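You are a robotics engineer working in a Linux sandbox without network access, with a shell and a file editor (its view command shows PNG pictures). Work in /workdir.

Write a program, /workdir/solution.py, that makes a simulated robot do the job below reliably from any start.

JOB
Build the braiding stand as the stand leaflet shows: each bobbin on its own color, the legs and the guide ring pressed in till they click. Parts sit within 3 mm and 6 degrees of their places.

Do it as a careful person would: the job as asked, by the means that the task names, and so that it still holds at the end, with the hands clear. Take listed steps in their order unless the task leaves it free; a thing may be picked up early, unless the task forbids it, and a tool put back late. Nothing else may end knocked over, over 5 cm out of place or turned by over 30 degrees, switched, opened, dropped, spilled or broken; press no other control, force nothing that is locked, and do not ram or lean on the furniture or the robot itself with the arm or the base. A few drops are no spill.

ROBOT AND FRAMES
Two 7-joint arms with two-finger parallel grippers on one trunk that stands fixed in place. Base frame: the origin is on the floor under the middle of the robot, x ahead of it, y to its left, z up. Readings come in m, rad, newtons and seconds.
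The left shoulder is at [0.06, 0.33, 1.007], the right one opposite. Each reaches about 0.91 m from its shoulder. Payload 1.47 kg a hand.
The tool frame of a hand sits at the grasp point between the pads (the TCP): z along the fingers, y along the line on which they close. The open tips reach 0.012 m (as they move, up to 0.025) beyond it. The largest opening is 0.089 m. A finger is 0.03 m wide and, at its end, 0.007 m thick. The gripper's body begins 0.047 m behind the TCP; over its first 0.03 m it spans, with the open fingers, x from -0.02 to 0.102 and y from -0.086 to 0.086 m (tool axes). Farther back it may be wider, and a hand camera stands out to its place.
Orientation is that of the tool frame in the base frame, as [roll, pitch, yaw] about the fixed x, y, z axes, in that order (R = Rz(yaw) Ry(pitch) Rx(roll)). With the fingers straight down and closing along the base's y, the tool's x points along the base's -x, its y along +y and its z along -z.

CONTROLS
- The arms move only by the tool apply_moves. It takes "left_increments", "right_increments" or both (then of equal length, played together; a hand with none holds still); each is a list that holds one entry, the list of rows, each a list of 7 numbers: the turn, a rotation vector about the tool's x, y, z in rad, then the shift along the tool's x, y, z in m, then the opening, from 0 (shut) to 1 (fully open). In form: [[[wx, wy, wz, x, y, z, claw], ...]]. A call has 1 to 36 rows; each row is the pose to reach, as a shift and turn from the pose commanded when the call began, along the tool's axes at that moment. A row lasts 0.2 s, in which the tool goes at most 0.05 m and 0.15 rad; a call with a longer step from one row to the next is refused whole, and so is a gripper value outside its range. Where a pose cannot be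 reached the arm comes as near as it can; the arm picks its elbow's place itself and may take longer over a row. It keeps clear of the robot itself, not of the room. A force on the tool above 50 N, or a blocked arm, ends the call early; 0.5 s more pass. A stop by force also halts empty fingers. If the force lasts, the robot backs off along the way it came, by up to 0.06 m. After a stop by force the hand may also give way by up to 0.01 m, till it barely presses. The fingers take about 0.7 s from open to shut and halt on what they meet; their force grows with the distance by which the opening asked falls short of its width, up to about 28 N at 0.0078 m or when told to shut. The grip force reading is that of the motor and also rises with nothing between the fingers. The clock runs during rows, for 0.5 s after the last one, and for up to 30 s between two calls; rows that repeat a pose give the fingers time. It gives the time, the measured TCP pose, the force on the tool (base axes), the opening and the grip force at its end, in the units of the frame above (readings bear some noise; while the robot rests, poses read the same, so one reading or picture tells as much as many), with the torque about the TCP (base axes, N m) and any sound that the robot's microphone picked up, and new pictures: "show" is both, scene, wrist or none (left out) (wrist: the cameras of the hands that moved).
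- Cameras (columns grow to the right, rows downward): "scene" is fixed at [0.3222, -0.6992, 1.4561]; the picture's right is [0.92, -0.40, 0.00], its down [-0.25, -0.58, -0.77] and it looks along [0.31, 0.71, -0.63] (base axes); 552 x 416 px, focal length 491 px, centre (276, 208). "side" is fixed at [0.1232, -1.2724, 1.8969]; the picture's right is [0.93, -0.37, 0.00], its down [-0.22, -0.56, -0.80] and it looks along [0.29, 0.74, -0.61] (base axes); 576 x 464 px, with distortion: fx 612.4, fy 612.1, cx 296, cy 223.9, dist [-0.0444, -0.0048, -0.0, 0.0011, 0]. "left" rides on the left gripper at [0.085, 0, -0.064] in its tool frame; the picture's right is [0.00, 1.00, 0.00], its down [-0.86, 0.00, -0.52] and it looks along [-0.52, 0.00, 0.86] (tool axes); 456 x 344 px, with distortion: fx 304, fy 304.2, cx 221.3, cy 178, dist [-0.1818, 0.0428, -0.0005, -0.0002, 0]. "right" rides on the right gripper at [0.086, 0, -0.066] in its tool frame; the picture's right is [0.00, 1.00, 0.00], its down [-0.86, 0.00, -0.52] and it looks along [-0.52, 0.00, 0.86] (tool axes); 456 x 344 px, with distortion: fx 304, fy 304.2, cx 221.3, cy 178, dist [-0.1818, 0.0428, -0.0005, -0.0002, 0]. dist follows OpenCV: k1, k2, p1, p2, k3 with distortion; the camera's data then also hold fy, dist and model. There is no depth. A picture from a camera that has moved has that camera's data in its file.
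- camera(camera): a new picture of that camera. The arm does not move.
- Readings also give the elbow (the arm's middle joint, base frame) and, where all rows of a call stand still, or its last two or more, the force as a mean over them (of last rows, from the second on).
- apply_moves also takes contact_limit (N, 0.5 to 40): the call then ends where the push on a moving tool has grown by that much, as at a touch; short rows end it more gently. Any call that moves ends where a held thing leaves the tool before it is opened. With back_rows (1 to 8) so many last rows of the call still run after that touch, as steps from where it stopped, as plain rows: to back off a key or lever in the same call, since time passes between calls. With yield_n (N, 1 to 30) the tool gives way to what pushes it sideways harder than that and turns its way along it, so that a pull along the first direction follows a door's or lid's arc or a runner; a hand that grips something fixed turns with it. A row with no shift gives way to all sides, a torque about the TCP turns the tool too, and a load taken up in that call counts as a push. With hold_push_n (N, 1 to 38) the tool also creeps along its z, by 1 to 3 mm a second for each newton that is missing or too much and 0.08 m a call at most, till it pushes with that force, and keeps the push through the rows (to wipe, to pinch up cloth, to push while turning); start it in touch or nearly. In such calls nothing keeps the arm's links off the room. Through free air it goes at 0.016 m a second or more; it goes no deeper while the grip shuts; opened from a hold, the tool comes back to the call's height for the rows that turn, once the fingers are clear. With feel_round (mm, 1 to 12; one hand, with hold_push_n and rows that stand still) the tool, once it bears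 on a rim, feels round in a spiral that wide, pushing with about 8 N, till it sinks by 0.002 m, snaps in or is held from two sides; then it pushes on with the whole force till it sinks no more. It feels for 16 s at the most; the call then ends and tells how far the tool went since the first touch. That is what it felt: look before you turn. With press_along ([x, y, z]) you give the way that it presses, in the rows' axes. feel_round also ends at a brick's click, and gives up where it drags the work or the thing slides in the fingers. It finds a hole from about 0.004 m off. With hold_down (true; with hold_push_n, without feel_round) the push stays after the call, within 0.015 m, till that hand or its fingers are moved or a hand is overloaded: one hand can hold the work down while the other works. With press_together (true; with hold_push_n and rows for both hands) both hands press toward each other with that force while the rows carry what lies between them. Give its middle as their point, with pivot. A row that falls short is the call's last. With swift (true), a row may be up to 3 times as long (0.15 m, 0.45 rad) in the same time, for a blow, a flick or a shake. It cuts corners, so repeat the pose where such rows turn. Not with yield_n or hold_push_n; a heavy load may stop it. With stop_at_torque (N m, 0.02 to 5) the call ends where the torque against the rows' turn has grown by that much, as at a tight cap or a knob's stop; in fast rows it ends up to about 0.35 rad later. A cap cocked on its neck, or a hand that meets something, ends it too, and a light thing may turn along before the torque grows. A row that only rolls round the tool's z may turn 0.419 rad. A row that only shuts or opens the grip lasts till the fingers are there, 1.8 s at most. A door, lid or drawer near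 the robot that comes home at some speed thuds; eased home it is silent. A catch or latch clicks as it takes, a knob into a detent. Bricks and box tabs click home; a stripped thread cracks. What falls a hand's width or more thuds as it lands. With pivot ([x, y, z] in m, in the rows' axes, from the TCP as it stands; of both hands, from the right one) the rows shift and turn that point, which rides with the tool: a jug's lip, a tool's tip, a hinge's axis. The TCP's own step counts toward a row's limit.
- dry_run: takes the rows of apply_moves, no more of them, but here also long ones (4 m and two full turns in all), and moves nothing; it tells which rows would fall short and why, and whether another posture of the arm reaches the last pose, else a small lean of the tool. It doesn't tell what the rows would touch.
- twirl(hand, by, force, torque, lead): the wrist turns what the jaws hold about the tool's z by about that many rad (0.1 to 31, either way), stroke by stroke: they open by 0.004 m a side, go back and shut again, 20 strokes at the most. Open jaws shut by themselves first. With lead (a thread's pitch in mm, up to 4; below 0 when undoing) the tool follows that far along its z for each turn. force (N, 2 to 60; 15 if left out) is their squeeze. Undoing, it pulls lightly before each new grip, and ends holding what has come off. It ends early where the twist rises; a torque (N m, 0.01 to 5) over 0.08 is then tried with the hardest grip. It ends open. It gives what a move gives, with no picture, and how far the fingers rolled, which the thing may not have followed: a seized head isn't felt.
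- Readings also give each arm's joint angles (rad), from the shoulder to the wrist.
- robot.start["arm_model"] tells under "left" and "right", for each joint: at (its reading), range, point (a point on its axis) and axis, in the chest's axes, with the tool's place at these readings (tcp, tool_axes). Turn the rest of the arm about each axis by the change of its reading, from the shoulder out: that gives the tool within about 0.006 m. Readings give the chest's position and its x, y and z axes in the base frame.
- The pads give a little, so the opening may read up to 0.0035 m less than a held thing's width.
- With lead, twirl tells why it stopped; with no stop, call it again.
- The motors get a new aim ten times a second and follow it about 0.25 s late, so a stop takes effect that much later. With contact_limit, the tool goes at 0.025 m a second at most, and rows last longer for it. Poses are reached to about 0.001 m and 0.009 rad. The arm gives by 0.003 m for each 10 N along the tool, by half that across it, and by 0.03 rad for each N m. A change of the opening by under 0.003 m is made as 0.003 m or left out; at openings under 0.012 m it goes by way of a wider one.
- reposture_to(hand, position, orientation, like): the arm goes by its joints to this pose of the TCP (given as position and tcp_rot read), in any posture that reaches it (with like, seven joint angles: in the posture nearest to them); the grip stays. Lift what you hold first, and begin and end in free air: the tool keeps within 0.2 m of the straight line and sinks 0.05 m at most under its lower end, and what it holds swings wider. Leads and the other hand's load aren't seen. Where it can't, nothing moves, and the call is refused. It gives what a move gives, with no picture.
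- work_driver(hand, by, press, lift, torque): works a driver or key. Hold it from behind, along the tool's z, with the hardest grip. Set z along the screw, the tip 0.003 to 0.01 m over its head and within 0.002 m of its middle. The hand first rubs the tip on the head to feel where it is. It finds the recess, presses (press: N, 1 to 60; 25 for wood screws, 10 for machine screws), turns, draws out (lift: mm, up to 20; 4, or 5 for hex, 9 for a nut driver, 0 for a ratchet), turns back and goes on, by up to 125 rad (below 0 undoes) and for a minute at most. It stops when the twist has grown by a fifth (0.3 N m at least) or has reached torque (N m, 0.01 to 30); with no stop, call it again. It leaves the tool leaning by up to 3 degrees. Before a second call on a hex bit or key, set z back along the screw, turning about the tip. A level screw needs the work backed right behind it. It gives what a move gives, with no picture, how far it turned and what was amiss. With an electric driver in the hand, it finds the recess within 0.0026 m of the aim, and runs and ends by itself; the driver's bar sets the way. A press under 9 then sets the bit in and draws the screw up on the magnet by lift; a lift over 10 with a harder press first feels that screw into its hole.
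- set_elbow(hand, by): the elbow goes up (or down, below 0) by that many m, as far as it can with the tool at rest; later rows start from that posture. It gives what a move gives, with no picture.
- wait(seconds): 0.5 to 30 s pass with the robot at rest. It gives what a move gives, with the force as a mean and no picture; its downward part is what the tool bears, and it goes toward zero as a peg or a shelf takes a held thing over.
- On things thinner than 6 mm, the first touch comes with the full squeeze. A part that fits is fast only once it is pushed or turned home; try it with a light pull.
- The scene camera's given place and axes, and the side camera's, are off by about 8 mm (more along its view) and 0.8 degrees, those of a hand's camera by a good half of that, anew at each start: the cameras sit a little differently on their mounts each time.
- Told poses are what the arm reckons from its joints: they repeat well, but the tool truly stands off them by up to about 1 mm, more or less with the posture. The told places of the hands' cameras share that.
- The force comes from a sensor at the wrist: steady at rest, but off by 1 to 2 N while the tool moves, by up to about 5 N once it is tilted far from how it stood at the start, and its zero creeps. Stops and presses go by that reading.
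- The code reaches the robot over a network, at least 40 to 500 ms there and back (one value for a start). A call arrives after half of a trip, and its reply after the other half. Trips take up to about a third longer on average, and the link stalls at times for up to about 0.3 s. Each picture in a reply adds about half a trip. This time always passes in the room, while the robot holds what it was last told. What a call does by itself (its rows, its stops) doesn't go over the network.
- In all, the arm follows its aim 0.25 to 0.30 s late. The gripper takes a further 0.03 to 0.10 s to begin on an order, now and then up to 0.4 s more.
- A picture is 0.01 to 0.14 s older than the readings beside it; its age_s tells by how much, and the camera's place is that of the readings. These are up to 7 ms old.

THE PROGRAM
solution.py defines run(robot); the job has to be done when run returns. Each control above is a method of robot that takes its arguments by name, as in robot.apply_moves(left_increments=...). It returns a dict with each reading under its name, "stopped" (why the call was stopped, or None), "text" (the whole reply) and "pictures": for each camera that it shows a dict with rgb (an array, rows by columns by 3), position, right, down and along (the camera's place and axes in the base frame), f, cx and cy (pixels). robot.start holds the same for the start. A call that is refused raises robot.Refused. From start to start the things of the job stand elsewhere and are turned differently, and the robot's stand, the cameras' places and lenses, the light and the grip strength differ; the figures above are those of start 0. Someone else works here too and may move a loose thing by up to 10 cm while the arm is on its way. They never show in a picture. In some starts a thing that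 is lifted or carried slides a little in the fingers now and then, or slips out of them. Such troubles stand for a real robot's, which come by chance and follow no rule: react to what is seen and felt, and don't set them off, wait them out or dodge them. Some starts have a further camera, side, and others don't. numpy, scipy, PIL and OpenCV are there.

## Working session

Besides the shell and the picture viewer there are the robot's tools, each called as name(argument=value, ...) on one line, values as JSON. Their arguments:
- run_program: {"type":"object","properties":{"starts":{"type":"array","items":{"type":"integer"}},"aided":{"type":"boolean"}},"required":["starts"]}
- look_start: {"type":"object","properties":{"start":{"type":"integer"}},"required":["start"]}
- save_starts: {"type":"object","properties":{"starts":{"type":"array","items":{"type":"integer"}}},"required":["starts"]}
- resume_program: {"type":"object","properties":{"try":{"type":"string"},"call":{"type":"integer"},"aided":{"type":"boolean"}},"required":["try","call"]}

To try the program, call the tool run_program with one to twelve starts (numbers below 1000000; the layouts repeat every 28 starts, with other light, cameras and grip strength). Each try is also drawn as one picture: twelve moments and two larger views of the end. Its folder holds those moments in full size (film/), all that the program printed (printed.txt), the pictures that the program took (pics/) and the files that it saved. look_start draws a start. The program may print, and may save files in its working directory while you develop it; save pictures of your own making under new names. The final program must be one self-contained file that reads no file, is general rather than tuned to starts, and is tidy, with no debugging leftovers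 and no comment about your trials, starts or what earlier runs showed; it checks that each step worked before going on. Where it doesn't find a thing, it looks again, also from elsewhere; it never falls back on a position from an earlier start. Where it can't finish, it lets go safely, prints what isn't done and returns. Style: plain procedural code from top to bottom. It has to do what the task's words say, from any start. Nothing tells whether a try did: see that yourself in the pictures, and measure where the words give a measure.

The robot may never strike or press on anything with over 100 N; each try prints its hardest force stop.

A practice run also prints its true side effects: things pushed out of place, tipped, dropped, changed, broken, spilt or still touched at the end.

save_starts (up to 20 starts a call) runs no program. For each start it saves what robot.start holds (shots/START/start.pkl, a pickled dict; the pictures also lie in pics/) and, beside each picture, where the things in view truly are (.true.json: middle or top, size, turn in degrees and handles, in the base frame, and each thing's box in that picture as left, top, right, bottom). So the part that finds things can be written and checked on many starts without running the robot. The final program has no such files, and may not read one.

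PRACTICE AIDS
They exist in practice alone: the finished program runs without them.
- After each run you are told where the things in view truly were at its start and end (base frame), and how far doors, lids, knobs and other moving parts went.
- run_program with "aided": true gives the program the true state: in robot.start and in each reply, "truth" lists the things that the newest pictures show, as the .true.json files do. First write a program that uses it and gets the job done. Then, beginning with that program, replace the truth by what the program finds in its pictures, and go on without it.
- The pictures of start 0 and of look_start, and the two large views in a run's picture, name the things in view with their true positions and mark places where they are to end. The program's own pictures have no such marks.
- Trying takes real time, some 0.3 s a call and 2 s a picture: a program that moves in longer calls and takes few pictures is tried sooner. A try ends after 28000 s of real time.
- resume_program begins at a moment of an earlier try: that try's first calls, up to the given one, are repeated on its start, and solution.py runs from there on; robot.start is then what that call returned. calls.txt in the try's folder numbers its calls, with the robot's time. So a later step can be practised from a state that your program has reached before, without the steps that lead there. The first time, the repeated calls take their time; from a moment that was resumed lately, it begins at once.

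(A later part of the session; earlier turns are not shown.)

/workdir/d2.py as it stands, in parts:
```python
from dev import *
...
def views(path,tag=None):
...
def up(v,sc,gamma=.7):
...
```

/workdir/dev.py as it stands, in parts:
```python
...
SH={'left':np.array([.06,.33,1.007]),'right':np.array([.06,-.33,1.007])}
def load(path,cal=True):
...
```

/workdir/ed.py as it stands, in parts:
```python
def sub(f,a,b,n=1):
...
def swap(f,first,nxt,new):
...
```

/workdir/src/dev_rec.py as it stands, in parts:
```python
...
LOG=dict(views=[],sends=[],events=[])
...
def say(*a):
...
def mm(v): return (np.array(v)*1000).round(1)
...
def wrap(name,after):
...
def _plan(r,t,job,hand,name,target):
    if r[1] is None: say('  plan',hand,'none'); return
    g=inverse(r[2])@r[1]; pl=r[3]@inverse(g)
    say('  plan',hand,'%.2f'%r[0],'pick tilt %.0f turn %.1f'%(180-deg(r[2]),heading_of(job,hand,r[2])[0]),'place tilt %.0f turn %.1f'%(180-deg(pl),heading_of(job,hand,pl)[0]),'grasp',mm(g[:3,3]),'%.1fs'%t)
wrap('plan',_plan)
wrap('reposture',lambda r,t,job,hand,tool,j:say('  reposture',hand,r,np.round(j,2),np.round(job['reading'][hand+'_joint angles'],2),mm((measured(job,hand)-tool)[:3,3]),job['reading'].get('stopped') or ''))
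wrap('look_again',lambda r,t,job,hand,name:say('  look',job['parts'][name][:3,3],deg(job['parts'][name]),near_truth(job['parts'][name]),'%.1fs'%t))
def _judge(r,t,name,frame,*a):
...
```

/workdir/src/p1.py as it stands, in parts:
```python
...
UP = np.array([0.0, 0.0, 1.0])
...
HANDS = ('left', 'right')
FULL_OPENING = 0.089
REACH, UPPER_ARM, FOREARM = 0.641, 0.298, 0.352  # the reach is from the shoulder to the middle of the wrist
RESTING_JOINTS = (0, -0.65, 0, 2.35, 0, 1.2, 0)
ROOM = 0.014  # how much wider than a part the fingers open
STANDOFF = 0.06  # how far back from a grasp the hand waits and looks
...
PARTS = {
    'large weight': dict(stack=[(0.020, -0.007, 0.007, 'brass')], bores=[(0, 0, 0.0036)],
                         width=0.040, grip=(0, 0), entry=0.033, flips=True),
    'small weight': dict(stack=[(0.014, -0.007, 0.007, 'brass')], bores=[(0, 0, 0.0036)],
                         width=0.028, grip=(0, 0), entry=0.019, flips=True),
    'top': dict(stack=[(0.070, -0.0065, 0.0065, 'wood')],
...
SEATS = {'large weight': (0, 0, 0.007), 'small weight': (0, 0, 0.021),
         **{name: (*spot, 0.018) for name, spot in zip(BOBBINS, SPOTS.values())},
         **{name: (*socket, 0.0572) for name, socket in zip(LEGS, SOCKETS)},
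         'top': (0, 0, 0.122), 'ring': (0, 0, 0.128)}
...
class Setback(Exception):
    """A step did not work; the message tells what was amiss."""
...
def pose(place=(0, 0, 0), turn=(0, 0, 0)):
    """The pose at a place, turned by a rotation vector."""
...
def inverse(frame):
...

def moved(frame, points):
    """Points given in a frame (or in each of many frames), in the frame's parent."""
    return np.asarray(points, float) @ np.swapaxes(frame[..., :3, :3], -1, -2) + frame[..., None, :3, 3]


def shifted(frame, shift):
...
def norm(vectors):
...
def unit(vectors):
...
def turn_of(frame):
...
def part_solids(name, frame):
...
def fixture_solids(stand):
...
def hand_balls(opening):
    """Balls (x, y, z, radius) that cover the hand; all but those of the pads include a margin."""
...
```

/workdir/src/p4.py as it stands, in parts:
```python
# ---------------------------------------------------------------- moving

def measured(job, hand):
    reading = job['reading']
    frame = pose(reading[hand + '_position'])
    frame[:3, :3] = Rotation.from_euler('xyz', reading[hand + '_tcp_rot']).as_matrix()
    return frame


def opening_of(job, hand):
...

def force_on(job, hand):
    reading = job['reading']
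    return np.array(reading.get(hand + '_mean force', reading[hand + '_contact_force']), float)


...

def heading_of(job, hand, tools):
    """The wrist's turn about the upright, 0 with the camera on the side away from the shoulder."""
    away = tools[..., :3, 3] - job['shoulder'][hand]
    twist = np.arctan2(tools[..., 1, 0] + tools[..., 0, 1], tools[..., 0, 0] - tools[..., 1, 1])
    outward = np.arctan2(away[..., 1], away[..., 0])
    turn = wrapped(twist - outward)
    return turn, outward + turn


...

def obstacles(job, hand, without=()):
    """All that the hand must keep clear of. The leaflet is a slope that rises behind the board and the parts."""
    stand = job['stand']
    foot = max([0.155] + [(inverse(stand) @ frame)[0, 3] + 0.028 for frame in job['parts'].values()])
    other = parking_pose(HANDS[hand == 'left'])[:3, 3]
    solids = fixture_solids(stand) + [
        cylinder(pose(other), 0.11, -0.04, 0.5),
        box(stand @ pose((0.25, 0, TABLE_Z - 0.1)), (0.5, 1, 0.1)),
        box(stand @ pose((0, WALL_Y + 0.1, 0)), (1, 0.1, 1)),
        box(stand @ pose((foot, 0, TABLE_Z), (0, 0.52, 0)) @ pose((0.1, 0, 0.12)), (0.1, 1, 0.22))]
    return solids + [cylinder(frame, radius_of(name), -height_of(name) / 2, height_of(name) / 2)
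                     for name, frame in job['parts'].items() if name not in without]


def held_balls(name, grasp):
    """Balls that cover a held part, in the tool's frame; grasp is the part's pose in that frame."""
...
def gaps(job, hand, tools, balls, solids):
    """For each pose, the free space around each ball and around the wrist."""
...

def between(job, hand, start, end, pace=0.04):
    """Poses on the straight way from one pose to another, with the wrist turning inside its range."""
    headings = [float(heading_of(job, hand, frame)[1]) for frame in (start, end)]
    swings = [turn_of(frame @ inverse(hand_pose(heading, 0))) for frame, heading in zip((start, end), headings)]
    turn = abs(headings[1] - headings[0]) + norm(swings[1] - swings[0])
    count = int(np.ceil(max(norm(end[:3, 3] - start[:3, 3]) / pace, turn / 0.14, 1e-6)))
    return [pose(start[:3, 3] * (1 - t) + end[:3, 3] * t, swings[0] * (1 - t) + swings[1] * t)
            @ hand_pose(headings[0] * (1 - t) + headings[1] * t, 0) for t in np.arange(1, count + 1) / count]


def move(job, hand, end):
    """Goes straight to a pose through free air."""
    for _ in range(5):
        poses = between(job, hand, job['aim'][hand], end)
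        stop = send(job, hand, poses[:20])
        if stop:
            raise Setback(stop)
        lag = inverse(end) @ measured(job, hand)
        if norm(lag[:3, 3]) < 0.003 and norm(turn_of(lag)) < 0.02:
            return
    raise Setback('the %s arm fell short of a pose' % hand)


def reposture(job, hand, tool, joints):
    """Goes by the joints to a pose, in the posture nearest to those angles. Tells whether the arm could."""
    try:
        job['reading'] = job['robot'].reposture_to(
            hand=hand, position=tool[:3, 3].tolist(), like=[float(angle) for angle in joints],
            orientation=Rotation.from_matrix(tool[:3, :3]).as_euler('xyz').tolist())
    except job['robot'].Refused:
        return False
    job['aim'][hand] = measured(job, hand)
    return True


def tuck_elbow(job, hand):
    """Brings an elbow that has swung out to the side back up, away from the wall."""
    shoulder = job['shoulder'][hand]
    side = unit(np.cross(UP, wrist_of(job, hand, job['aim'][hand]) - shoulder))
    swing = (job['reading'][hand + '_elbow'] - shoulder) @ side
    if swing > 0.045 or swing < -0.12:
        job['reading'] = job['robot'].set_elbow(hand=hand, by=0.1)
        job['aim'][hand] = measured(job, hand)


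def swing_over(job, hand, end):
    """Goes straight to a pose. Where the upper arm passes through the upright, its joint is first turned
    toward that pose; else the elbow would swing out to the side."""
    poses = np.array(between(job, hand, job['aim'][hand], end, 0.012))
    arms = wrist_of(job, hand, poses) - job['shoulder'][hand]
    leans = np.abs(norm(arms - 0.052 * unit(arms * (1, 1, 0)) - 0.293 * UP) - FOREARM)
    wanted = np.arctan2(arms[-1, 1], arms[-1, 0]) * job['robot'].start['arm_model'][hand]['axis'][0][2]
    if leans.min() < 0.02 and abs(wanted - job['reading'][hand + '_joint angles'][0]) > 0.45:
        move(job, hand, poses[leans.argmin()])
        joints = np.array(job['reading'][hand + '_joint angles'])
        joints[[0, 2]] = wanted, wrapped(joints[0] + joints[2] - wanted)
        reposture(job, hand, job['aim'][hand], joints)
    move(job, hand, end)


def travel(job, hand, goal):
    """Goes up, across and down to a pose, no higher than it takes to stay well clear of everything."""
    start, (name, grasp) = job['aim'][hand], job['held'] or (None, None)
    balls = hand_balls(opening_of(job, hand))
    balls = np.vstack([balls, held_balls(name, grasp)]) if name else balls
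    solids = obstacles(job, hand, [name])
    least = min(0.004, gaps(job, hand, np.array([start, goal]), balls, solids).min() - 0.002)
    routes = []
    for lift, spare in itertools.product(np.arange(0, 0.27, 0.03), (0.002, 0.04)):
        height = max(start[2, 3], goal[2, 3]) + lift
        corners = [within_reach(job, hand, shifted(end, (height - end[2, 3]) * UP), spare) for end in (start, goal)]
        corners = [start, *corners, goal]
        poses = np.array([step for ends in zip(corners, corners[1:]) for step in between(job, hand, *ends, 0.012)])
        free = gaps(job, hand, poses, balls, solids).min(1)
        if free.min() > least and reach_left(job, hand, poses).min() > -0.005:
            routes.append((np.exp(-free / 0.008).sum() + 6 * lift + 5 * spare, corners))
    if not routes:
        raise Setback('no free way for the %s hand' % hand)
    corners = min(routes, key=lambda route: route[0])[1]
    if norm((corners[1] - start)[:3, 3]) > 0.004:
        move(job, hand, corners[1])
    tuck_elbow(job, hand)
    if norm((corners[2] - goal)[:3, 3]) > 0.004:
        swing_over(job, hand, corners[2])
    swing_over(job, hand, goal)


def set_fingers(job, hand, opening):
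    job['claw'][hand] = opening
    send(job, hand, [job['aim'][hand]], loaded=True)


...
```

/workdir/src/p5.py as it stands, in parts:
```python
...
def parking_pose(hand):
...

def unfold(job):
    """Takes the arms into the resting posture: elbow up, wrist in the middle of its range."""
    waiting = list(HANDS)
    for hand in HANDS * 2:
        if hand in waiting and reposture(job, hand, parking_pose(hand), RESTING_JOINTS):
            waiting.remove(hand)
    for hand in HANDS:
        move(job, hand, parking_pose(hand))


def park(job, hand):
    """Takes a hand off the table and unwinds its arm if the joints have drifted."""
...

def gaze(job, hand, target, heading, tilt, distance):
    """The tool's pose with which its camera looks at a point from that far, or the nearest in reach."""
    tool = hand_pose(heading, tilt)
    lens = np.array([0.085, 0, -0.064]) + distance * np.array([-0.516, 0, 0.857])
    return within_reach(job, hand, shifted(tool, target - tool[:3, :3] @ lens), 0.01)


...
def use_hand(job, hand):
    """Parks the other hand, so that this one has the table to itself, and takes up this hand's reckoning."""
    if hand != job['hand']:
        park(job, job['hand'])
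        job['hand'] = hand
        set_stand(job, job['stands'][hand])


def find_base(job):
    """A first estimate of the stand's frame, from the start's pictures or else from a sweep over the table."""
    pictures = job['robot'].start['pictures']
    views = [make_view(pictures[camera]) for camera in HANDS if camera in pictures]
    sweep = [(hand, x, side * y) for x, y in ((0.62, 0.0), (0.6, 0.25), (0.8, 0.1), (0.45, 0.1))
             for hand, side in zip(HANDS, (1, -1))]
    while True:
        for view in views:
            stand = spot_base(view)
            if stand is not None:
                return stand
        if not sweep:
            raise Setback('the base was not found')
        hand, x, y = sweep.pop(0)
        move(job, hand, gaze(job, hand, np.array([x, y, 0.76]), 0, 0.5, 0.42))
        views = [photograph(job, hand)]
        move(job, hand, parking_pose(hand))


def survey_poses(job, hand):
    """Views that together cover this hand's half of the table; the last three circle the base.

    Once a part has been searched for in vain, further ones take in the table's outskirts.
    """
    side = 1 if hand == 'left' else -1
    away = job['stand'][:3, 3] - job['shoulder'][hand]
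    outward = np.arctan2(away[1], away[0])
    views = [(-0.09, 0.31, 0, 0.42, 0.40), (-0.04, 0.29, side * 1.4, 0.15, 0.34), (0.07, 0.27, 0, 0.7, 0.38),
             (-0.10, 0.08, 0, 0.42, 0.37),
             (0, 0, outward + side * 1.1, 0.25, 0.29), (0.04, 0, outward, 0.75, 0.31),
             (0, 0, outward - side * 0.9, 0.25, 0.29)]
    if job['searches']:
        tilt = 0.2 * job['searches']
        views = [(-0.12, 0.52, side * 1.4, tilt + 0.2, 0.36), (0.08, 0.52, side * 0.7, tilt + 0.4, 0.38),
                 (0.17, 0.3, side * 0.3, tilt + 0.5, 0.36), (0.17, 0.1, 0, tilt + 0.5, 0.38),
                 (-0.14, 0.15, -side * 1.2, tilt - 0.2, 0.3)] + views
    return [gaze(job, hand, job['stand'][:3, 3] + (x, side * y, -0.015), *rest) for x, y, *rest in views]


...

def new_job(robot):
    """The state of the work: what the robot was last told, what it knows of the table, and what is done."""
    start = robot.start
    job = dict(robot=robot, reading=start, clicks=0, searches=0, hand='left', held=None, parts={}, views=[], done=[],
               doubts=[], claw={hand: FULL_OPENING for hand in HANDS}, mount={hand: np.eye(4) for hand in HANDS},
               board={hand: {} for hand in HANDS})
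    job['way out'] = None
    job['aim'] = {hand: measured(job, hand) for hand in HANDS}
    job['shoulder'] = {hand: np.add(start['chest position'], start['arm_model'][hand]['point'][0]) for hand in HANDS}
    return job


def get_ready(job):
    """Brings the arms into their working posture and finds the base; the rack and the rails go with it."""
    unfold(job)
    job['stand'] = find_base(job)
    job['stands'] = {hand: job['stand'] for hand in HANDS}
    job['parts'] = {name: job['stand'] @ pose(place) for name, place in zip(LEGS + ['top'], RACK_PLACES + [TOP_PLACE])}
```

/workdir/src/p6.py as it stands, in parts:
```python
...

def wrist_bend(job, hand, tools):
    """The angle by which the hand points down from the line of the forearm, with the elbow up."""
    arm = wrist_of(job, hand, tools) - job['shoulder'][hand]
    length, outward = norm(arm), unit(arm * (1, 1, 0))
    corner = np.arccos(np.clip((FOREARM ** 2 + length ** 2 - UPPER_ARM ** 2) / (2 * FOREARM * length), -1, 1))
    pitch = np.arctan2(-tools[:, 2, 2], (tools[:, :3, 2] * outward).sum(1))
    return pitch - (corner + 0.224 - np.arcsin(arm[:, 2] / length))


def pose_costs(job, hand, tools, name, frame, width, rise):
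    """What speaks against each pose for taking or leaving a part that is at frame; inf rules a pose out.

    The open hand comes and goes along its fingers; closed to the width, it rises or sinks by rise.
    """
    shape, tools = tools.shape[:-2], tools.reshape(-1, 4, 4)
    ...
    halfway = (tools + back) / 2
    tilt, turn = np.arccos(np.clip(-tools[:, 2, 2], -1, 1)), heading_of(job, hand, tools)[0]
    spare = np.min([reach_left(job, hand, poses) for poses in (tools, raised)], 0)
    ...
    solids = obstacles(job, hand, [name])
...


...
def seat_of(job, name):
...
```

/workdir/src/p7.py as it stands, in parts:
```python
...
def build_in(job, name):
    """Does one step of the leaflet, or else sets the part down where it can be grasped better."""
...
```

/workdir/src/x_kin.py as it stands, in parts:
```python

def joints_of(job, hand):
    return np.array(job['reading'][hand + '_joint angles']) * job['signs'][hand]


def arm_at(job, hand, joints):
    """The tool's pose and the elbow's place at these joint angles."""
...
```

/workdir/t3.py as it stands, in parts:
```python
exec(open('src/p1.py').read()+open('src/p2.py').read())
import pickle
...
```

run_program(starts=[3], aided=true)

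```text
start 3: the program ran to its end; ended at 212 s after 60 calls; force stops 0; side effects: none; picture: runs/019_start3/film.png
truly, at the start (base frame, m): large counterweight middle [0.576, -0.036, 0.755], turned -94.0 degrees; small counterweight middle [0.652, -0.208, 0.755], turned -174.0 degrees; wound bobbin middle [0.635, 0.304, 0.766], turned 71.0 degrees; wound bobbin middle [0.693, 0.425, 0.755], turned -7.0 degrees; wound bobbin middle [0.563, 0.381, 0.766], turned -32.0 degrees; wound bobbin middle [0.723, 0.294, 0.766], turned -40.0 degrees; round stand top middle [0.76, -0.16, 0.77], turned -90.0 degrees; stand leg middle [0.61, 0.235, 0.823], turned -90.0 degrees; stand leg middle [0.67, 0.235, 0.823], turned -90.0 degrees; stand leg middle [0.73, 0.235, 0.823], turned -90.0 degrees; stand leg middle [0.79, 0.235, 0.823], turned -90.0 degrees; guide ring middle [0.526, -0.278, 0.754], turned 8.0 degrees
truly, at the end (base frame, m): large counterweight middle [0.576, -0.036, 0.755], turned -94.0 degrees; small counterweight middle [0.652, -0.208, 0.755], turned -174.0 degrees; wound bobbin middle [0.635, 0.304, 0.766], turned 71.0 degrees; wound bobbin middle [0.693, 0.425, 0.755], turned -7.0 degrees; wound bobbin middle [0.563, 0.381, 0.766], turned -32.0 degrees; wound bobbin middle [0.723, 0.294, 0.766], turned -40.0 degrees; round stand top middle [0.76, -0.16, 0.77], turned -90.0 degrees; stand leg middle [0.61, 0.235, 0.823], turned -90.0 degrees; stand leg middle [0.67, 0.235, 0.823], turned -90.0 degrees; stand leg middle [0.73, 0.235, 0.823], turned -90.0 degrees; stand leg middle [0.79, 0.235, 0.823], turned -90.0 degrees; guide ring middle [0.526, -0.278, 0.754], turned 8.0 degrees; stand parts board middle [0.7,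 0.065, 0.753], turned -90.0 degrees; stand base middle [0.74, 0.065, 0.776], turned -90.0 degrees
```

```bash
cd /workdir && cut -c1-330 runs/019_start3/exp.txt | sed 's/  */ /g'; ls runs/019_start3/film; tail -5 runs/019_start3/calls.txt | cut -c1-200
```

```text
rows True 5.1s can [-0.21 0.66 0. 1.25 0.73 1.85 -2.2 ] dev [ 0.11 0.01 -0.18 -0.01 0.09 0.05 -0.05] err 0.6 
rows True 3.6s can [-0.29 -0.11 -0. 2.21 -0.44 0.85 -1.53] dev [ 0.53 -0.02 -0.51 -0. -0.07 0.02 0.05] err 0.8 
rows True 7.3s can [ 0.01 -0.14 -0. 2.2 -1.05 1.23 1.8 ] dev [ 0.14 0. -0.13 -0.01 -0.01 0.02 0.01] err 0.3 
rows True 5.1s can [ 0.25 -0.29 -0. 2.22 -0.12 1.21 -0.38] dev [ 0.31 -0.01 -0.27 -0.01 -0.09 0.01 0.08] err 0.3 
rows True 7.7s can [-0.17 0.69 0. 0.91 0.18 1.47 2.33] dev [ 0.26 0.06 -0.56 -0.03 0.38 0.07 -0.15] err 0.6 
rows True 8.3s can [-0.59 0.08 0. 1.73 0.25 1.68 -1.65] dev [ 0.24 0.01 -0.26 -0.01 0.02 0.01 -0.02] err 0.3 
rows True 2.0s can [-0.61 -0.15 -0. 2.24 0.28 0.94 -1.56] dev [ 0.26 -0. -0.25 -0. -0.05 -0.01 0.04] err 1.0 
rows True 3.1s can [-0.31 0.04 0. 1.87 0.44 1.33 -2.3 ] dev [ 0.14 0.01 -0.14 -0.01 0. 0.01 -0. ] err 0.7 
rows True 10.0s can [-0.68 0.43 0. 1.62 0.77 1.75 1.75] dev [ 0.43 0.06 -0.56 -0.02 0.17 0.14 -0.1 ] err 0.5 
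rows True 8.5s can [-0.08 -0.27 -0. 2.18 0.01 1.1 -1.08] dev [ 0.25 -0.01 -0.22 -0. -0.07 0. 0.06] err 0.8 
rows True 4.4s can [ 0.06 0.27 0. 1.62 -0.69 1.53 0.98] dev [ 0.13 0.01 -0.16 -0. 0.03 -0.02 -0.02] err 0.5 
rows True 3.0s can [ 0.01 0.2 0. 1.84 -0.35 0.56 0.25] dev [ 0.01 0. -0.02 -0. 0.01 -0. -0.01] err 0.3 
rows True 3.7s can [-0.42 -0.18 -0. 2.15 -0.07 1.28 0.83] dev [ 0.23 -0. -0.22 -0. -0.04 0. 0.03] err 0.5 
rows True 2.4s can [-0.33 -0.43 -0. 2.47 0.44 1.03 0.12] dev [ 0.37 -0.02 -0.33 0. -0.17 -0.05 0.14] err 0.4 
rows True 2.5s can [ 0.39 -0.28 -0. 2.19 -0.38 1.2 1.24] dev [-0.31 -0.01 0.27 0. 0.09 -0.03 -0.07] err 1.0 
rows True 3.8s can [-0.05 -0.13 -0. 2.17 0.3 1.22 -0.81] dev [ 0.17 0. -0.16 -0. -0.02 -0. 0.02] err 0.4 
rows True 7.7s can [ 0.1 0.66 0. 1.28 -0.9 1.56 2.43] dev [ 0.33 0.06 -0.51 0.01 0.29 -0.14 -0.12] err 0.6 
rows True 7.2s can [-0.43 0.81 0. 0.83 0. 1.45 -0.65] dev [-0.06 0.01 0.13 -0.02 -0.09 0.01 0.04] err 0.5 
rows True 6.6s can [ 0.16 -0.29 -0. 2.42 -0.81 0.35 -1.79] dev [-0.29 -0.01 0.26 0.01 0.2 -0.05 -0.16] err 0.9 
rows True 9.1s can [-0.81 0.01 0. 1.95 -0.08 1.12 0.63] dev [-0.01 0. 0.01 -0.01 0. 0.01 0. ] err 0.4 
rows True 3.0s can [-0.48 0.27 0. 1.65 -0.69 1.24 0.18] dev [-0.18 0.01 0.21 -0.02 -0.06 0.04 0.02] err 0.7 
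rows True 4.9s can [ 0.07 0.14 0. 1.78 -0.02 1.23 2.51] dev [-0.29 0.01 0.31 0. -0.05 -0. 0.03] err 0.9 
time: 130.0
left_position: [0.5742, 0.3606, 0.9949]
left_tcp_rot: [-3.133, -0.021, -2.44]
left_contact_force: [-0.3, -0.1, 0.0]
left_ft_torque: [0.01, -0.03, -0.01]
left_opening: 0.0888
left_gripper_force: 0.0
left_joint angles: [0.22, 0.15, -0.309, 1.784, 0.068, 1.227, -2.548]
left_elbow: [0.1549, 0.325, 1.2889]
right_position: [0.38, -0.3805, 1.0902]
right_tcp_rot: [3.141, -0.199, -0.005]
right_contact_force: [0.1, 0.0, 0.1]
right_ft_torque: [0.01, 0.01, 0.0]
right_opening: 0.0888
right_gripper_force: 0.2
right_joint angles: [-0.031, -0.696, -0.101, 2.339, -0.045, 1.299, -0.103]
right_elbow: [-0.088, -0.3309, 1.2649]
left joints allow a turn about the tool's z of: [0.524, -6.283]
chest position: [-0.0001, -0.0001, 1.007]
chest axes: [[1.0, 0.0, 0.0], [0.0, 1.0, 0.0], [0.0, 0.0, 1.0]]
joints True 3.7s can [-0.21 0.66 0. 1.25 0.73 1.85 -2.2 ] dev [-0.01 0. 0.01 -0. -0. -0. 0. ] err 0.1 
joints True 2.5s can [-0.29 -0.11 -0. 2.21 -0.44 0.85 -1.53] dev [ 0.03 0. -0.03 -0. -0.01 0. 0. ] err 0.2 
joints True 4.9s can [ 0.01 -0.14 -0. 2.2 -1.05 1.23 1.8 ] dev [-0.05 0. 0.04 -0. 0. -0.01 -0. ] err 0.5 
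joints True 3.7s can [ 0.25 -0.29 -0. 2.22 -0.12 1.21 -0.38] dev [ 0.01 0. -0.01 -0. -0. 0. 0. ] err 0.2 
joints True 4.2s can [-0.17 0.69 0. 0.91 0.18 1.47 2.33] dev [ 0.02 0. -0.04 -0.01 0.03 0. -0.01] err 0.8 
joints True 5.6s can [-0.59 0.08 0. 1.73 0.25 1.68 -1.65] dev [-0.07 0. 0.07 -0. -0. -0. 0.01] err 0.5 
joints True 2.1s can [-0.61 -0.15 -0. 2.24 0.28 0.94 -1.56] dev [-0.05 0. 0.04 -0.01 0.01 0.01 -0.01] err 0.3 
joints True 2.3s can [-0.31 0.04 0. 1.87 0.44 1.33 -2.3 ] dev [-0.15 0. 0.16 -0.01 -0.01 -0. 0.01] err 0.7 
joints True 5.7s can [-0.68 0.43 0. 1.62 0.77 1.75 1.75] dev [ 0.02 -0. -0.02 -0. 0.01 0. -0.01] err 0.6 
joints True 4.3s can [-0.08 -0.27 -0. 2.18 0.01 1.1 -1.08] dev [-0.04 0. 0.03 -0. 0.01 0. -0.01] err 0.5 
joints True 3.6s can [ 0.06 0.27 0. 1.62 -0.69 1.53 0.98] dev [-0.01 0. 0.01 -0.01 -0.01 0.01 0. ] err 0.3 
joints True 2.3s can [ 0.01 0.2 0. 1.84 -0.35 0.56 0.25] dev [-0.02 0. 0.03 -0.01 -0.01 0.01 0.01] err 0.5 
joints True 2.1s can [-0.42 -0.18 -0. 2.15 -0.07 1.28 0.83] dev [ 0.01 -0. -0.01 0. -0. -0. -0. ] err 0.5 
joints True 2.1s can [-0.33 -0.43 -0. 2.47 0.44 1.03 0.12] dev [ 0.02 0.01 -0.02 -0.01 -0.01 0. 0. ] err 0.7 
joints True 2.4s can [ 0.39 -0.28 -0. 2.19 -0.38 1.2 1.24] dev [-0.01 0. 0.01 -0. 0. -0. -0.01] err 0.6 
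joints True 3.5s can [-0.05 -0.13 -0. 2.17 0.3 1.22 -0.81] dev [ 0.07 0. -0.07 0. -0.01 -0.01 0.01] err 0.7 
joints True 4.8s can [ 0.1 0.66 0. 1.28 -0.9 1.56 2.43] dev [-0. 0. 0. -0.01 0. 0. -0.01] err 0.2 
joints True 4.7s can [-0.43 0.81 0. 0.83 0. 1.45 -0.65] dev [-0. 0. -0. -0.01 0. -0. -0. ] err 0.4 
joints True 3.0s can [ 0.16 -0.29 -0. 2.42 -0.81 0.35 -1.79] dev [-0.01 0. 0.01 -0.01 0.02 -0. -0.03] err 1.3 
joints True 3.9s can [-0.81 0.01 0. 1.95 -0.08 1.12 0.63] dev [ 0.2 0. -0.21 -0.01 0. 0.01 -0. ] err 0.8 
joints True 1.9s can [-0.48 0.27 0. 1.65 -0.69 1.24 0.18] dev [ 0.01 0. -0.01 -0.01 0. 0. -0. ] err 1.2 
joints True 3.8s can [ 0.07 0.14 0. 1.78 -0.02 1.23 2.51] dev [-0. 0.01 0. -0.01 0. 0.01 -0. ] err 0.4 
time: 211.2
left_position: [0.5744, 0.3603, 0.9951]
left_tcp_rot: [-3.14, -0.023, -2.44]
left_contact_force: [0.2, -0.2, -0.3]
left_ft_torque: [0.03, 0.03, 0.0]
left_opening: 0.0888
left_gripper_force: 0.0
left_joint angles: [-0.061, 0.15, -0.003, 1.775, 0.016, 1.234, -2.51]
left_elbow: [0.1551, 0.3359, 1.2891]
right_position: [0.3797, -0.3805, 1.0903]
right_tcp_rot: [3.141, -0.199, -0.005]
right_contact_force: [0.0, -0.1, 0.5]
right_ft_torque: [0.02, 0.0, 0.0]
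right_opening: 0.0888
right_gripper_force: 0.0
right_joint angles: [-0.031, -0.696, -0.101, 2.339, -0.045, 1.299, -0.103]
right_elbow: [-0.088, -0.3309, 1.2649]
chest position: [-0.0001, -0.0001, 1.007]
chest axes: [[1.0, 0.0, 0.0], [0.0, 1.0, 0.0], [0.0, 0.0, 1.0]]
{'stopped': None, 'text': 'left hand would fall short: row 1 (row 1: the arm is stretched; short by 0.338 m and 0.0 rad; no clear posture reaches the last pose from here)', 'left hand would fall short': 'row 1 (row 1: the arm is stretched; short by 0.338 m and 0.0 rad; no clear posture reaches the last pose from here)', 'truth':
00_0s.png
01_16s.png
02_37s.png
03_50s.png
04_68s.png
05_92s.png
06_105s.png
07_125s.png
08_145s.png
09_163s.png
10_194s.png
11_212s.png
56 201.6 s reposture_to
57 205.5 s reposture_to
58 207.4 s reposture_to
59 211.2 s reposture_to
60 211.7 s dry_run
```

```bash
cd /workdir && cat > e1.py <<'EOF'
from ed import *
f='src/p1.py'
sub(f,"""REACH, UPPER_ARM, FOREARM = 0.641, 0.298, 0.352  # the reach is from the shoulder to the middle of the wrist
RESTING_JOINTS = (0, -0.65, 0, 2.35, 0, 1.2, 0)
""","""REACH = 0.641  # from the shoulder to the middle of the wrist
UPPER_ARM, FOREARM, HAND = (0.0525, 0, 0.293), (-0.078, 0, 0.3425), (-0.076, 0, 0.247)  # with all joints at 0
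""")
f='src/p4.py'
swap(f,"# ---------------------------------------------------------------- moving","def measured","""# ---------------------------------------------------------------- the arm

def wrist_of(job, hand, tools):
    \"\"\"The middle of the wrist; its last joints are offset from the tool's axis toward the shoulder.\"\"\"
    axis = tools[..., :3, 2]
    flange = tools[..., :3, 3] - HAND[2] * axis
    return flange - HAND[0] * unit(np.cross(np.cross(axis, job['shoulder'][hand] - flange), axis))


def reach_left(job, hand, tools):
    return REACH - norm(wrist_of(job, hand, tools) - job['shoulder'][hand])


def within_reach(job, hand, tools, spare=0.0):
    \"\"\"The poses drawn level toward the shoulder, as far as the arm needs.\"\"\"
    for _ in range(3):
        back = unit((job['shoulder'][hand] - wrist_of(job, hand, tools)) * (1, 1, 0))
        tools = shifted(tools, back * np.maximum(spare - reach_left(job, hand, tools), 0)[..., None])
    return tools


def tool_at(job, hand, joints):
    \"\"\"The tool's pose at these joint angles, which count as the right arm's do.\"\"\"
    frame = pose(job['shoulder'][hand])
    for k, angle in enumerate(joints):
        link = {3: UPPER_ARM, 4: FOREARM, 6: HAND}.get(k, (0, 0, 0))
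        frame = frame @ pose(link, (0, angle, 0) if k % 2 else (0, 0, angle))
    return frame @ pose(turn=np.pi * UP)


def link_lean(link, other, span):
    \"\"\"The angle between a link's axis and the line from shoulder to wrist, where that is span long.\"\"\"
    cosine = (norm(link) ** 2 + span ** 2 - norm(other) ** 2) / (2 * norm(link) * span)
    return np.arccos(np.clip(cosine, -1, 1)) + abs(np.arctan2(link[0], link[2]))


def posture_for(job, hand, tools):
    \"\"\"The joint angles for these poses, with the elbow straight above the line from shoulder to wrist.\"\"\"
    axis, wrist = tools[..., :3, 2], wrist_of(job, hand, tools)
    for _ in range(4):
        arm = wrist - job['shoulder'][hand]
        outward, slope = unit(arm * (1, 1, 0)), np.arccos(unit(arm)[..., 2])
        forearm = slope + link_lean(FOREARM, UPPER_ARM, norm(arm))
        along = outward * np.sin(forearm)[..., None] + UP * np.cos(forearm)[..., None]
        wrist = tools[..., :3, 3] - HAND[2] * axis + HAND[0] * unit(np.cross(np.cross(axis, along), axis))
    upper_arm, side = slope - link_lean(UPPER_ARM, FOREARM, norm(arm)), np.cross(UP, outward)
    turn = np.stack([np.cross(side, along), side, along], -2) @ tools[..., :3, :3]
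    return np.stack([np.arctan2(arm[..., 1], arm[..., 0]), upper_arm, 0 * slope, forearm - upper_arm,
                     np.arctan2(turn[..., 1, 2], turn[..., 0, 2]), np.arccos(np.clip(turn[..., 2, 2], -1, 1)),
                     np.arctan2(-turn[..., 2, 1], turn[..., 2, 0])], -1)


# ---------------------------------------------------------------- moving

""")
sub(f,"def force_on(","""def joints_of(job, hand):
    return job['signs'][hand] * job['reading'][hand + '_joint angles']


def force_on(""")
swap(f,"def heading_of","def obstacles","")
swap(f,"def between","def move","""def between(start, end, pace=0.04):
    \"\"\"Poses on the straight way from one pose to another.\"\"\"
    way = inverse(start) @ end
    count = int(max(norm(way[:3, 3]) / pace, norm(turn_of(way)) / 0.14)) + 1
    return [start @ pose(share * way[:3, 3], share * turn_of(way)) for share in np.arange(1, count + 1) / count]


""")
sub(f,"between(job, hand, job['aim'][hand], end)","between(job['aim'][hand], end)")
swap(f,"def reposture","def set_fingers","""def reposture(job, hand, tool, joints):
    \"\"\"Goes by the joints to a pose, in the posture nearest to those angles. Tells whether the arm could.\"\"\"
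    try:
        job['reading'] = job['robot'].reposture_to(
            hand=hand, position=tool[:3, 3].tolist(), like=(job['signs'][hand] * joints).tolist(),
            orientation=Rotation.from_matrix(tool[:3, :3]).as_euler('xyz').tolist())
    except job['robot'].Refused:
        return False
    job['aim'][hand] = measured(job, hand)
    if job['reading']['stopped']:
        raise Setback(job['reading']['stopped'])
    return True


def swing(job, hand, end):
    \"\"\"Turns all joints evenly to a pose, which keeps the elbow up and the wrist off its limits.\"\"\"
    first, last = joints_of(job, hand), posture_for(job, hand, end)
    count = int(np.abs((last - first) / (1, 1.3, 1, 1.3, 1.3, 1, 2.5)).max()) + 1
    for number, joints in enumerate(np.linspace(first, last, count + 1)[1:], 1):
        tool = end if number == count else tool_at(job, hand, joints)
        if not reposture(job, hand, tool, joints):
            move(job, hand, tool)


def route_cost(job, hand, corners, balls, solids):
    \"\"\"What speaks against rising from the first corner to the second, swinging to the third and sinking to the last.\"\"\"
    postures = posture_for(job, hand, corners)
    first, last = postures[1] + joints_of(job, hand) - postures[0], postures[2]
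    swung = [tool_at(job, hand, joints) for joints in np.linspace(first, last, int(norm(last - first) / 0.06) + 2)]
    straight = [corners[0], *between(*corners[:2], 0.012), corners[2], *between(*corners[2:], 0.012)]
    close, wide = (gaps(job, hand, np.array(poses), balls, solids).min(1) for poses in (straight, swung))
    if close.min() < min(0.004, close[0] - 0.002, close[-1] - 0.002) or wide.min() < 0.008:
        return np.inf
    return np.exp(-close / 0.008).sum() + np.exp((0.02 - wide) / 0.008).sum()


def travel(job, hand, goal):
    \"\"\"Goes up, across and down to a pose, no higher than it takes to stay well clear of everything.\"\"\"
    start, (name, grasp) = job['aim'][hand], job['held'] or (None, None)
    way = inverse(start) @ goal
    if norm(way[:3, 3]) > 0.012 or norm(turn_of(way)) > 0.1:
        balls = hand_balls(opening_of(job, hand))
        balls = np.vstack([balls, held_balls(name, grasp)]) if name else balls
        solids, routes = obstacles(job, hand, [name]), []
        for lift, spare in itertools.product(np.arange(0, 0.27, 0.03), (0.002, 0.04, 0.09)):
            height = max(start[2, 3], goal[2, 3]) + lift
            above = [within_reach(job, hand, shifted(end, (height - end[2, 3]) * UP), spare) for end in (start, goal)]
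            cost = route_cost(job, hand, np.array([start, *above, goal]), balls, solids)
            routes.append((cost + 6 * lift + 5 * spare, above))
        cost, above = min(routes, key=lambda route: route[0])
        if cost == np.inf:
            raise Setback('no free way for the %s hand' % hand)
        if norm((above[0] - start)[:3, 3]) > 0.004:
            move(job, hand, above[0])
        swing(job, hand, above[1])
    move(job, hand, goal)


""")
f='src/p5.py'
swap(f,"def unfold","def gaze","""def unfold(job):
    \"\"\"Takes the arms into the resting posture: elbow up, wrist in the middle of its range.\"\"\"
    waiting = list(HANDS)
    for hand in HANDS * 2:
        if hand in waiting and reposture(job, hand, parking_pose(hand), posture_for(job, hand, parking_pose(hand))):
            waiting.remove(hand)
    for hand in waiting:
        swing(job, hand, parking_pose(hand))


""")
sub(f,"        park(job, job['hand'])\n","        travel(job, job['hand'], parking_pose(job['hand']))\n")
sub(f,"        move(job, hand, gaze(job, hand, np.array([x, y, 0.76]), 0, 0.5, 0.42))","        swing(job, hand, gaze(job, hand, np.array([x, y, 0.76]), 0, 0.5, 0.42))")
sub(f,"        move(job, hand, parking_pose(hand))\n\n\ndef survey_poses","        swing(job, hand, parking_pose(hand))\n\n\ndef survey_poses")
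sub(f,"(0.07, 0.27, 0, 0.7, 0.38)","(0.07, 0.27, 0, 0.62, 0.38)")
sub(f,"(0.04, 0, outward, 0.75, 0.31)","(0.04, 0, outward, 0.55, 0.31)")
swap(f,"def new_job","def get_ready",'''def new_job(robot):
    """The state of the work: what the robot was last told, what it knows of the table, and what is done."""
    job = {'robot': robot, 'reading': robot.start, 'hand': 'left', 'held': None, 'way out': None, 'clicks': 0,
           'searches': 0, 'parts': {}, 'views': [], 'done': [], 'doubts': [],
           'aim': {}, 'claw': {}, 'mount': {}, 'board': {}, 'shoulder': {}, 'signs': {}}
    for hand in HANDS:
        model = robot.start['arm_model'][hand]
        job['aim'][hand], job['claw'][hand] = measured(job, hand), FULL_OPENING
        job['mount'][hand], job['board'][hand] = np.eye(4), {}
        job['shoulder'][hand] = np.add(robot.start['chest position'], model['point'][0])
        job['signs'][hand] = np.resize([np.sign(model['axis'][0][2]), 1], 7)
    return job


''')
f='src/p6.py'
swap(f,"def wrist_bend","def pose_costs","")
swap(f,"    tilt, turn = np.arccos","    solids = obstacles(job, hand, [name])","""    tilt, across = np.arccos(np.clip(-tools[:, 2, 2], -1, 1)), np.abs(tools[:, 1, 3] - job['shoulder'][hand][1])
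    spare = np.min([reach_left(job, hand, poses) for poses in (tools, raised)], 0)
    joints = np.abs(posture_for(job, hand, np.array([tools, back])))
    (fold, roll, _, turn), bend = joints.max(0).T[3:], joints.min(0)[:, 5]
    costs = (tilt ** 2 + 0.02 * turn ** 2 + 0.5 * (turn / 2.6) ** 6 + 0.7 * np.exp(-spare / 0.015)
             + 0.7 * expit((0.35 - bend) / 0.05) + expit((across - 0.52) / 0.02))
    costs[(tilt > 1.1) | (spare < 0.002) | (fold > 2.9) | (roll > 2) | (bend < 0.25) | (turn > 2.8)] = np.inf
""")
f='src/p7.py'
sub(f,"between(job, hand, job['aim'][hand],","between(job['aim'][hand],",2)
sub(f,"        park(job, job['hand'])","        travel(job, job['hand'], parking_pose(job['hand']))")
f='src/dev_rec.py'
sub(f,"'pick tilt %.0f turn %.1f'%(180-deg(r[2]),heading_of(job,hand,r[2])[0]),'place tilt %.0f turn %.1f'%(180-deg(pl),heading_of(job,hand,pl)[0])","'pick tilt %.0f %s'%(180-deg(r[2]),posture_for(job,hand,r[2])[4:].round(1)),'place tilt %.0f %s'%(180-deg(pl),posture_for(job,hand,pl)[4:].round(1))")
swap(f,"wrap('reposture'","wrap('look_again'","""def _rp(r,t,job,hand,tool,j):
    R=job['reading']; LOG['sends'].append(dict(hand=hand,who='reposture',end=tool,o={},r={k:v for k,v in R.items() if k not in('pictures','truth')}))
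    d=joints_of(job,hand)-j
    if not r or abs(d[1])>.05 or np.abs(d[3:]).max()>.15 or abs(d[0])>.4 or norm((measured(job,hand)-tool)[:3,3])>.003 or R.get('heard'): say('  reposture',hand,r,np.round(j,2),d.round(2),mm((measured(job,hand)-tool)[:3,3]),R.get('heard') or '')
wrap('reposture',_rp)
""")
EOF
python e1.py && ./mk.sh src/dev_rec.py
cat > t10.py <<'EOF'
# planner + travel on a mock robot
from dev import *
import dev,json
deg=lambda f:180-np.degrees(np.arccos(np.clip(f[2,2],-1,1)))
PL,PC,RC=dev.plan,dev.pose_costs,dev.route_cost
def mock(L,names=SEATS):
    job=dict(shoulder=SH,parts=dict(L['parts']),stand=L['stand'],stands={h:L['stand'] for h in HANDS},done=[],held=None,views=[],hand='left',clicks=0,searches=0,doubts=[],claw={h:.089 for h in HANDS},aim={h:parking_pose(h) for h in HANDS},cur='ring')
    notes=[]
    def _send(job,hand,poses,loaded=False,**o):
        job['aim'][hand]=poses[-1]; q=posture_for(job,hand,np.array(poses))
        if reach_left(job,hand,np.array(poses)).min()<-.005: notes.append('!!OUT OF REACH')
        if q[:,5].min()<.2 or np.abs(q[:,6]).max()>2.95 or np.abs(q[:,4]).max()>2.3 or q[:,3].max()>3: notes.append('!!wrist %s'%q[-1,3:].round(2))
    def _rep(job,hand,tool,j): job['aim'][hand]=tool; return True
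    dev.send=_send; dev.reposture=_rep; dev.measured=lambda job,h:job['aim'][h]; dev.joints_of=lambda job,h:posture_for(job,h,job['aim'][h])
    dev.opening_of=lambda job,h:max(job['claw'][h],PARTS[job['cur']]['width'] if job['claw'][h]==0 else 0)
    dev.look_again=lambda *a:True; dev.look_in_hand=lambda *a:None; dev.in_seat=lambda *a:True; dev.force_on=lambda *a:np.zeros(3); dev.photograph=lambda *a:None
    def _bd(job,*a): job['clicks']+=1
    dev.bear_down=_bd
    dev.feel_to=lambda job,h,end,*a:(_send(job,h,[end]),0)[1]
    dev.thread_on=lambda job,h,goal,entry:(_send(job,h,[goal@inverse(job['held'][1])]),True)[1]
    def _ts(job):
        for h in sorted(HANDS,key=lambda h:h!=job['hand']):
            use_hand(job,h)
            for t in survey_poses(job,h):
                try: travel(job,h,t)
                except Setback as e: notes.append('!!survey '+str(e))
    dev.take_stock=_ts
    def _plan(job,hand,name,target):
        r=PL(job,hand,name,target); job['last']=(hand,r); return r
    dev.plan=_plan
    out=[]
    if L.get('survey',True): _ts(job)
    for name in SEATS:
        job['cur']=name
        if name not in names:
            job['done'].append(name); job['parts'][name]=seat_of(job,name); continue
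        for k in range(4):
            if name in job['done']: break
            t0=time.time(); msg=''
            try: build_in(job,name)
            except Setback as e:
                msg='!!!! '+str(e); job['done'].append(name); job['held']=None; job['parts'][name]=seat_of(job,name); job['aim']={h:parking_pose(h) for h in HANDS}
            msg+=' '.join(sorted(set(notes))[:2]); notes.clear()
            h,r=job['last']
            if r[1] is None: out.append((name,np.inf,msg)); continue
            g=inverse(r[2])@r[1]; pl=r[3]@inverse(g)
            out.append((name,r[0],'%s %s pick %2.0f%s place %2.0f%s g%s %s %.0fs'%(h[0],'seat' if name in job['done'] else 'RELAY%.0f'%(180-deg(r[3])),deg(r[2]),posture_for(job,h,r[2])[4:].round(1),deg(pl),posture_for(job,h,pl)[4:].round(1),(g[:3,3]*1000).round(0),msg,time.time()-t0)))
    return out
if __name__=='__main__':
    lim=float(sys.argv[1])
    for k in sys.argv[2:]:
        print('layout',k)
        for n,c,m in mock(pickle.load(open('layouts/%02d.pkl'%int(k),'rb'))):
            if c>lim or '!!' in m or 'RELAY' in m: print('  %-13s %.2f %s'%(n,c,m),flush=True)
EOF
(python t10.py 2 0 1 2 3 4 5 > o1.txt 2>&1 &  python t10.py 2 6 7 8 9 10 11 > o2.txt 2>&1; wait); cat o1.txt o2.txt | sed 's/  */ /g'
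```

```text
1460 solution.py
Still running in the background as job /tmp/bash_jobs.1000/a485cbe72c44 (pid 8829).
```

```bash
cd /workdir && cat o1.txt o2.txt | sed 's/  */ /g'; top -bn1 | head -12
```

```text
layout 0
 green bobbin 3.37 l seat pick 50[ 1. 1.1 -1.9] place 50[ 1.5 0.6 -2.1] g[ 0. 0. 22.] 8s
 ring 2.42 r seat pick 10[ 0.2 0.9 -1.2] place 10[ 0. 1.1 -0. ] g[-8. 0. 24.] 5s
layout 1
 yellow bobbin 2.41 l seat pick 28[-0.5 1.1 -1.1] place 60[ 1. 1.4 -2.3] g[-0. 0. 22.] 10s
 ring 2.12 r seat pick 10[ 0.3 0.5 -1.4] place 10[-0. 1. 0.] g[-8. 0. 24.] 6s
layout 2
 green bobbin 2.76 l seat pick 29[-0.7 0.9 -1.1] place 60[ 1.5 0.9 -2.2] g[-0. 0. 24.] 7s
 ring 2.16 r seat pick 10[-0.4 0.5 1.6] place 10[-0. 1. 0.] g[-8. 0. 24.] 6s
layout 3
 small weight 2.13 r seat pick 20[-0.6 0.6 1.4] place 20[-0. 0.8 0. ] g[-7. -0. 24.] 6s
 red bobbin 3.18 l seat pick 29[-0.5 1.3 -0.9] place 60[ 1.6 0.6 -2.1] g[-7. -0. 24.] 6s
 top 1.10 r RELAY0 pick 0[0. 1.1 1.2] place 0[ 0. 0.7 -0.7] g[ 0. -43. 19.] 7s
 ring 1.12 r RELAY0 pick 4[ 0.1 0.6 -0.6] place 10[-0.2 1. -1. ] g[ 1. -0. 20.] 15s
 ring 2.65 l seat pick 10[-0.2 0.6 0.8] place 10[ 0. 1.2 -0. ] g[-8. 0. 24.] 7s
layout 4
 ring 2.03 r seat pick 16[ 0.5 0.6 -0.6] place 0[-0. 1.1 -0. ] g[ 0. -0. 24.] 6s
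layout 6
 small weight 2.39 r seat pick 1[-0.1 0.5 0.4] place 40[0.8 1. 1.2] g[ 7. 0. 24.] 7s
 green bobbin 4.29 l seat pick 43[-1.3 0.3 1.2] place 50[2. 0.5 0.7] g[-7. 0. 24.] 8s
 ring 2.03 r seat pick 0[-0. 0.5 0.1] place 0[-0. 1.3 0. ] g[-0. 0. 24.] 8s
layout 7
 ring 3.08 l seat pick 12[0.1 0.7 1.2] place 10[ 0. 1.1 -0. ] g[-8. 0. 24.] 6s
layout 8
 yellow bobbin 2.35 l seat pick 32[0.7 0.9 0.7] place 60[ 1.2 1.2 -2.2] g[ 0. 0. 22.] 10s
 ring 2.25 r seat pick 0[-0. 0.5 0. ] place 10[0.2 1.2 1.8] g[ 8. -0. 24.] 6s
layout 9
 ring 2.17 r seat pick 10[ 0.3 0.5 -1.4] place 10[-0. 1.1 0. ] g[-8. -0. 24.] 7s
layout 10
 small weight 2.20 r seat pick 15[-0.6 0.4 0.4] place 30[0.6 0.9 1.5] g[ 7. 0. 24.] 5s
 green bobbin 3.50 l seat pick 30[0.3 0.4 2.7] place 60[ 1.6 0.8 -2.3] g[-0. 0. 24.] 7s
 ring 2.15 r seat pick 10[ 0.3 0.5 -1.4] place 10[-0. 1.1 0. ] g[-8. 0. 24.] 7s
top - 22:56:22 up 13:26,  0 users,  load average: 3.70, 3.21, 1.85
Tasks: 86 total, 3 running, 83 sleep, 0 d-sleep, 0 stopped, 0 zombie
%Cpu(s):100.0 us,  0.0 sy,  0.0 ni,  0.0 id,  0.0 wa,  0.0 hi,  0.0 si,  0.0 st 
MiB Mem :   3984.7 total,   3434.5 free,    496.8 used,    281.7 buff/cache     
MiB Swap:      0.0 total,      0.0 free,      0.0 used.   3487.9 avail Mem 

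  PID USER      PR  NI    VIRT    RES    SHR S  %CPU  %MEM     TIME+ COMMAND
 8842 agent     20   0  518312 130972  46296 R 146.7   3.2  10:34.88 python3.13
 8841 agent     20   0  478896  91544  46284 R  48.9   2.2  10:33.91 python3.13
    1 root      10 -10   65424  13516   9992 S   0.0   0.3   1:50.28 process_a+
    2 root      20   0       0      0      0 S   0.0   0.0   0:00.00 kthreadd
    3 root      20   0       0      0      0 S   0.0   0.0   0:00.00 pool_work+
```

```bash
cd /workdir && kill -- -$(cat /tmp/bash_jobs.1000/a485cbe72c44/pid) 2>/dev/null; export OMP_NUM_THREADS=1 OPENBLAS_NUM_THREADS=1; sed -i '1i import os; os.environ["OMP_NUM_THREADS"]=os.environ["OPENBLAS_NUM_THREADS"]="1"' dev.py; cat > t12.py <<'EOF'
from d2 import *
D=pickle.load(open('runs/018_start9/data.pkl','rb'))
S=[s for s in D['sends'] if 233<s['r']['time']<247]
for s in S: print(s['who'],s['r']['time'],s['r']['left_position'],s['r']['left_contact_force'],s['r']['left_ft_torque'],s['r']['left_joint angles'],s['r']['stopped'])
s=[s for s in S if s['r']['stopped']][0]; print(s['r']['text'][:600])
v=[v for v in views('runs/018_start9') if 230<v['time']<240][0]
job=dict(shoulder=SH,stand=v['stand'],parts=v['parts'],reading=s['r'])
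T=measured(job,'left'); B=hand_balls(.044)
for n,sol in [('fix%d'%i,[x]) for i,x in enumerate(fixture_solids(v['stand']))]+[(n,part_solids(n,f)) for n,f in v['parts'].items()]:
    g=gaps(job,'left',T[None],B,sol)[0]; g2=gaps(job,'left',s['end'][None],B,sol)[0]
    if g.min()<.015: print(n,(g.min()*1000).round(1),B[g.argmin()],(g2.min()*1000).round(1))
print(T,s['end'])
cv2.imwrite('v/a.png',up(v,2))
EOF
python t12.py
```

```text
move 233.7 [0.6797, 0.0625, 0.8414] [0.0, -0.3, -0.3] [0.07, 0.01, 0.02] [0.541, 0.923, -0.04, 1.045, -0.332, 1.255, -1.274] None
set_fingers 239.2 [0.6797, 0.0626, 0.8415] [0.0, -0.3, 0.0] [0.05, 0.02, 0.02] [0.541, 0.923, -0.04, 1.047, -0.332, 1.255, -1.274] None
move 240.1 [0.6797, 0.0626, 0.8415] [-0.1, -0.3, -0.2] [0.04, 0.0, 0.02] [0.541, 0.923, -0.04, 1.047, -0.332, 1.255, -1.274] None
feel_to 243.3 [0.6851, 0.0764, 0.802] [-0.9, -0.6, 0.5] [0.1, -0.07, -0.01] [0.518, 0.958, -0.042, 1.098, -0.342, 1.164, -1.264] stopped in row 13 (left hand): the force on the tool changed by as much as was asked; the commanded pose now lies on the row's line, as far along as the tool got
set_fingers 244.2 [0.6845, 0.0762, 0.8019] [-0.2, -0.3, 0.2] [0.04, -0.01, 0.0] [0.518, 0.955, -0.042, 1.105, -0.342, 1.162, -1.264] None
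move 245.4 [0.6784, 0.0625, 0.841] [-0.5, -0.2, 0.1] [0.01, -0.06, -0.02] [0.539, 0.922, -0.035, 1.049, -0.337, 1.258, -1.271] None
time: 243.3
left_position: [0.6851, 0.0764, 0.802]
left_tcp_rot: [-3.139, 0.352, -1.908]
left_contact_force: [-0.9, -0.6, 0.5]
left_ft_torque: [0.1, -0.07, -0.01]
left_opening: 0.0441
left_gripper_force: 0.1
left_joint angles: [0.518, 0.958, -0.042, 1.098, -0.342, 1.164, -1.264]
left_elbow: [0.295, 0.198, 1.1329]
right_position: [0.3792, -0.3794, 1.0897]
right_tcp_rot: [-3.14, -0.199, 0.0]
right_contact_force: [-0.5, -0.1, 0.4]
right_ft_torque: [0.02, -0.06, 0.0]
right_opening: 0.0414
right_gripper_force: 0.0
right_joint angles: [-0.019, -0.7, -0.11, 2.34, -0.049, 1.299, -0.101]
right_elbow: [
fix1 5.1 [ 0.011 -0.026  0.019  0.004] 4.3
green bobbin 6.5 [-0.011  0.026  0.019  0.004] 6.8
[[-0.311 -0.943  0.117  0.685]
 [-0.886  0.332  0.325  0.076]
 [-0.345 -0.002 -0.939  0.802]
 [ 0.     0.     0.     1.   ]] [[-0.308 -0.945  0.113  0.686]
 [-0.887  0.328  0.326  0.082]
 [-0.345 -0.    -0.939  0.785]
 [ 0.     0.     0.     1.   ]]
```

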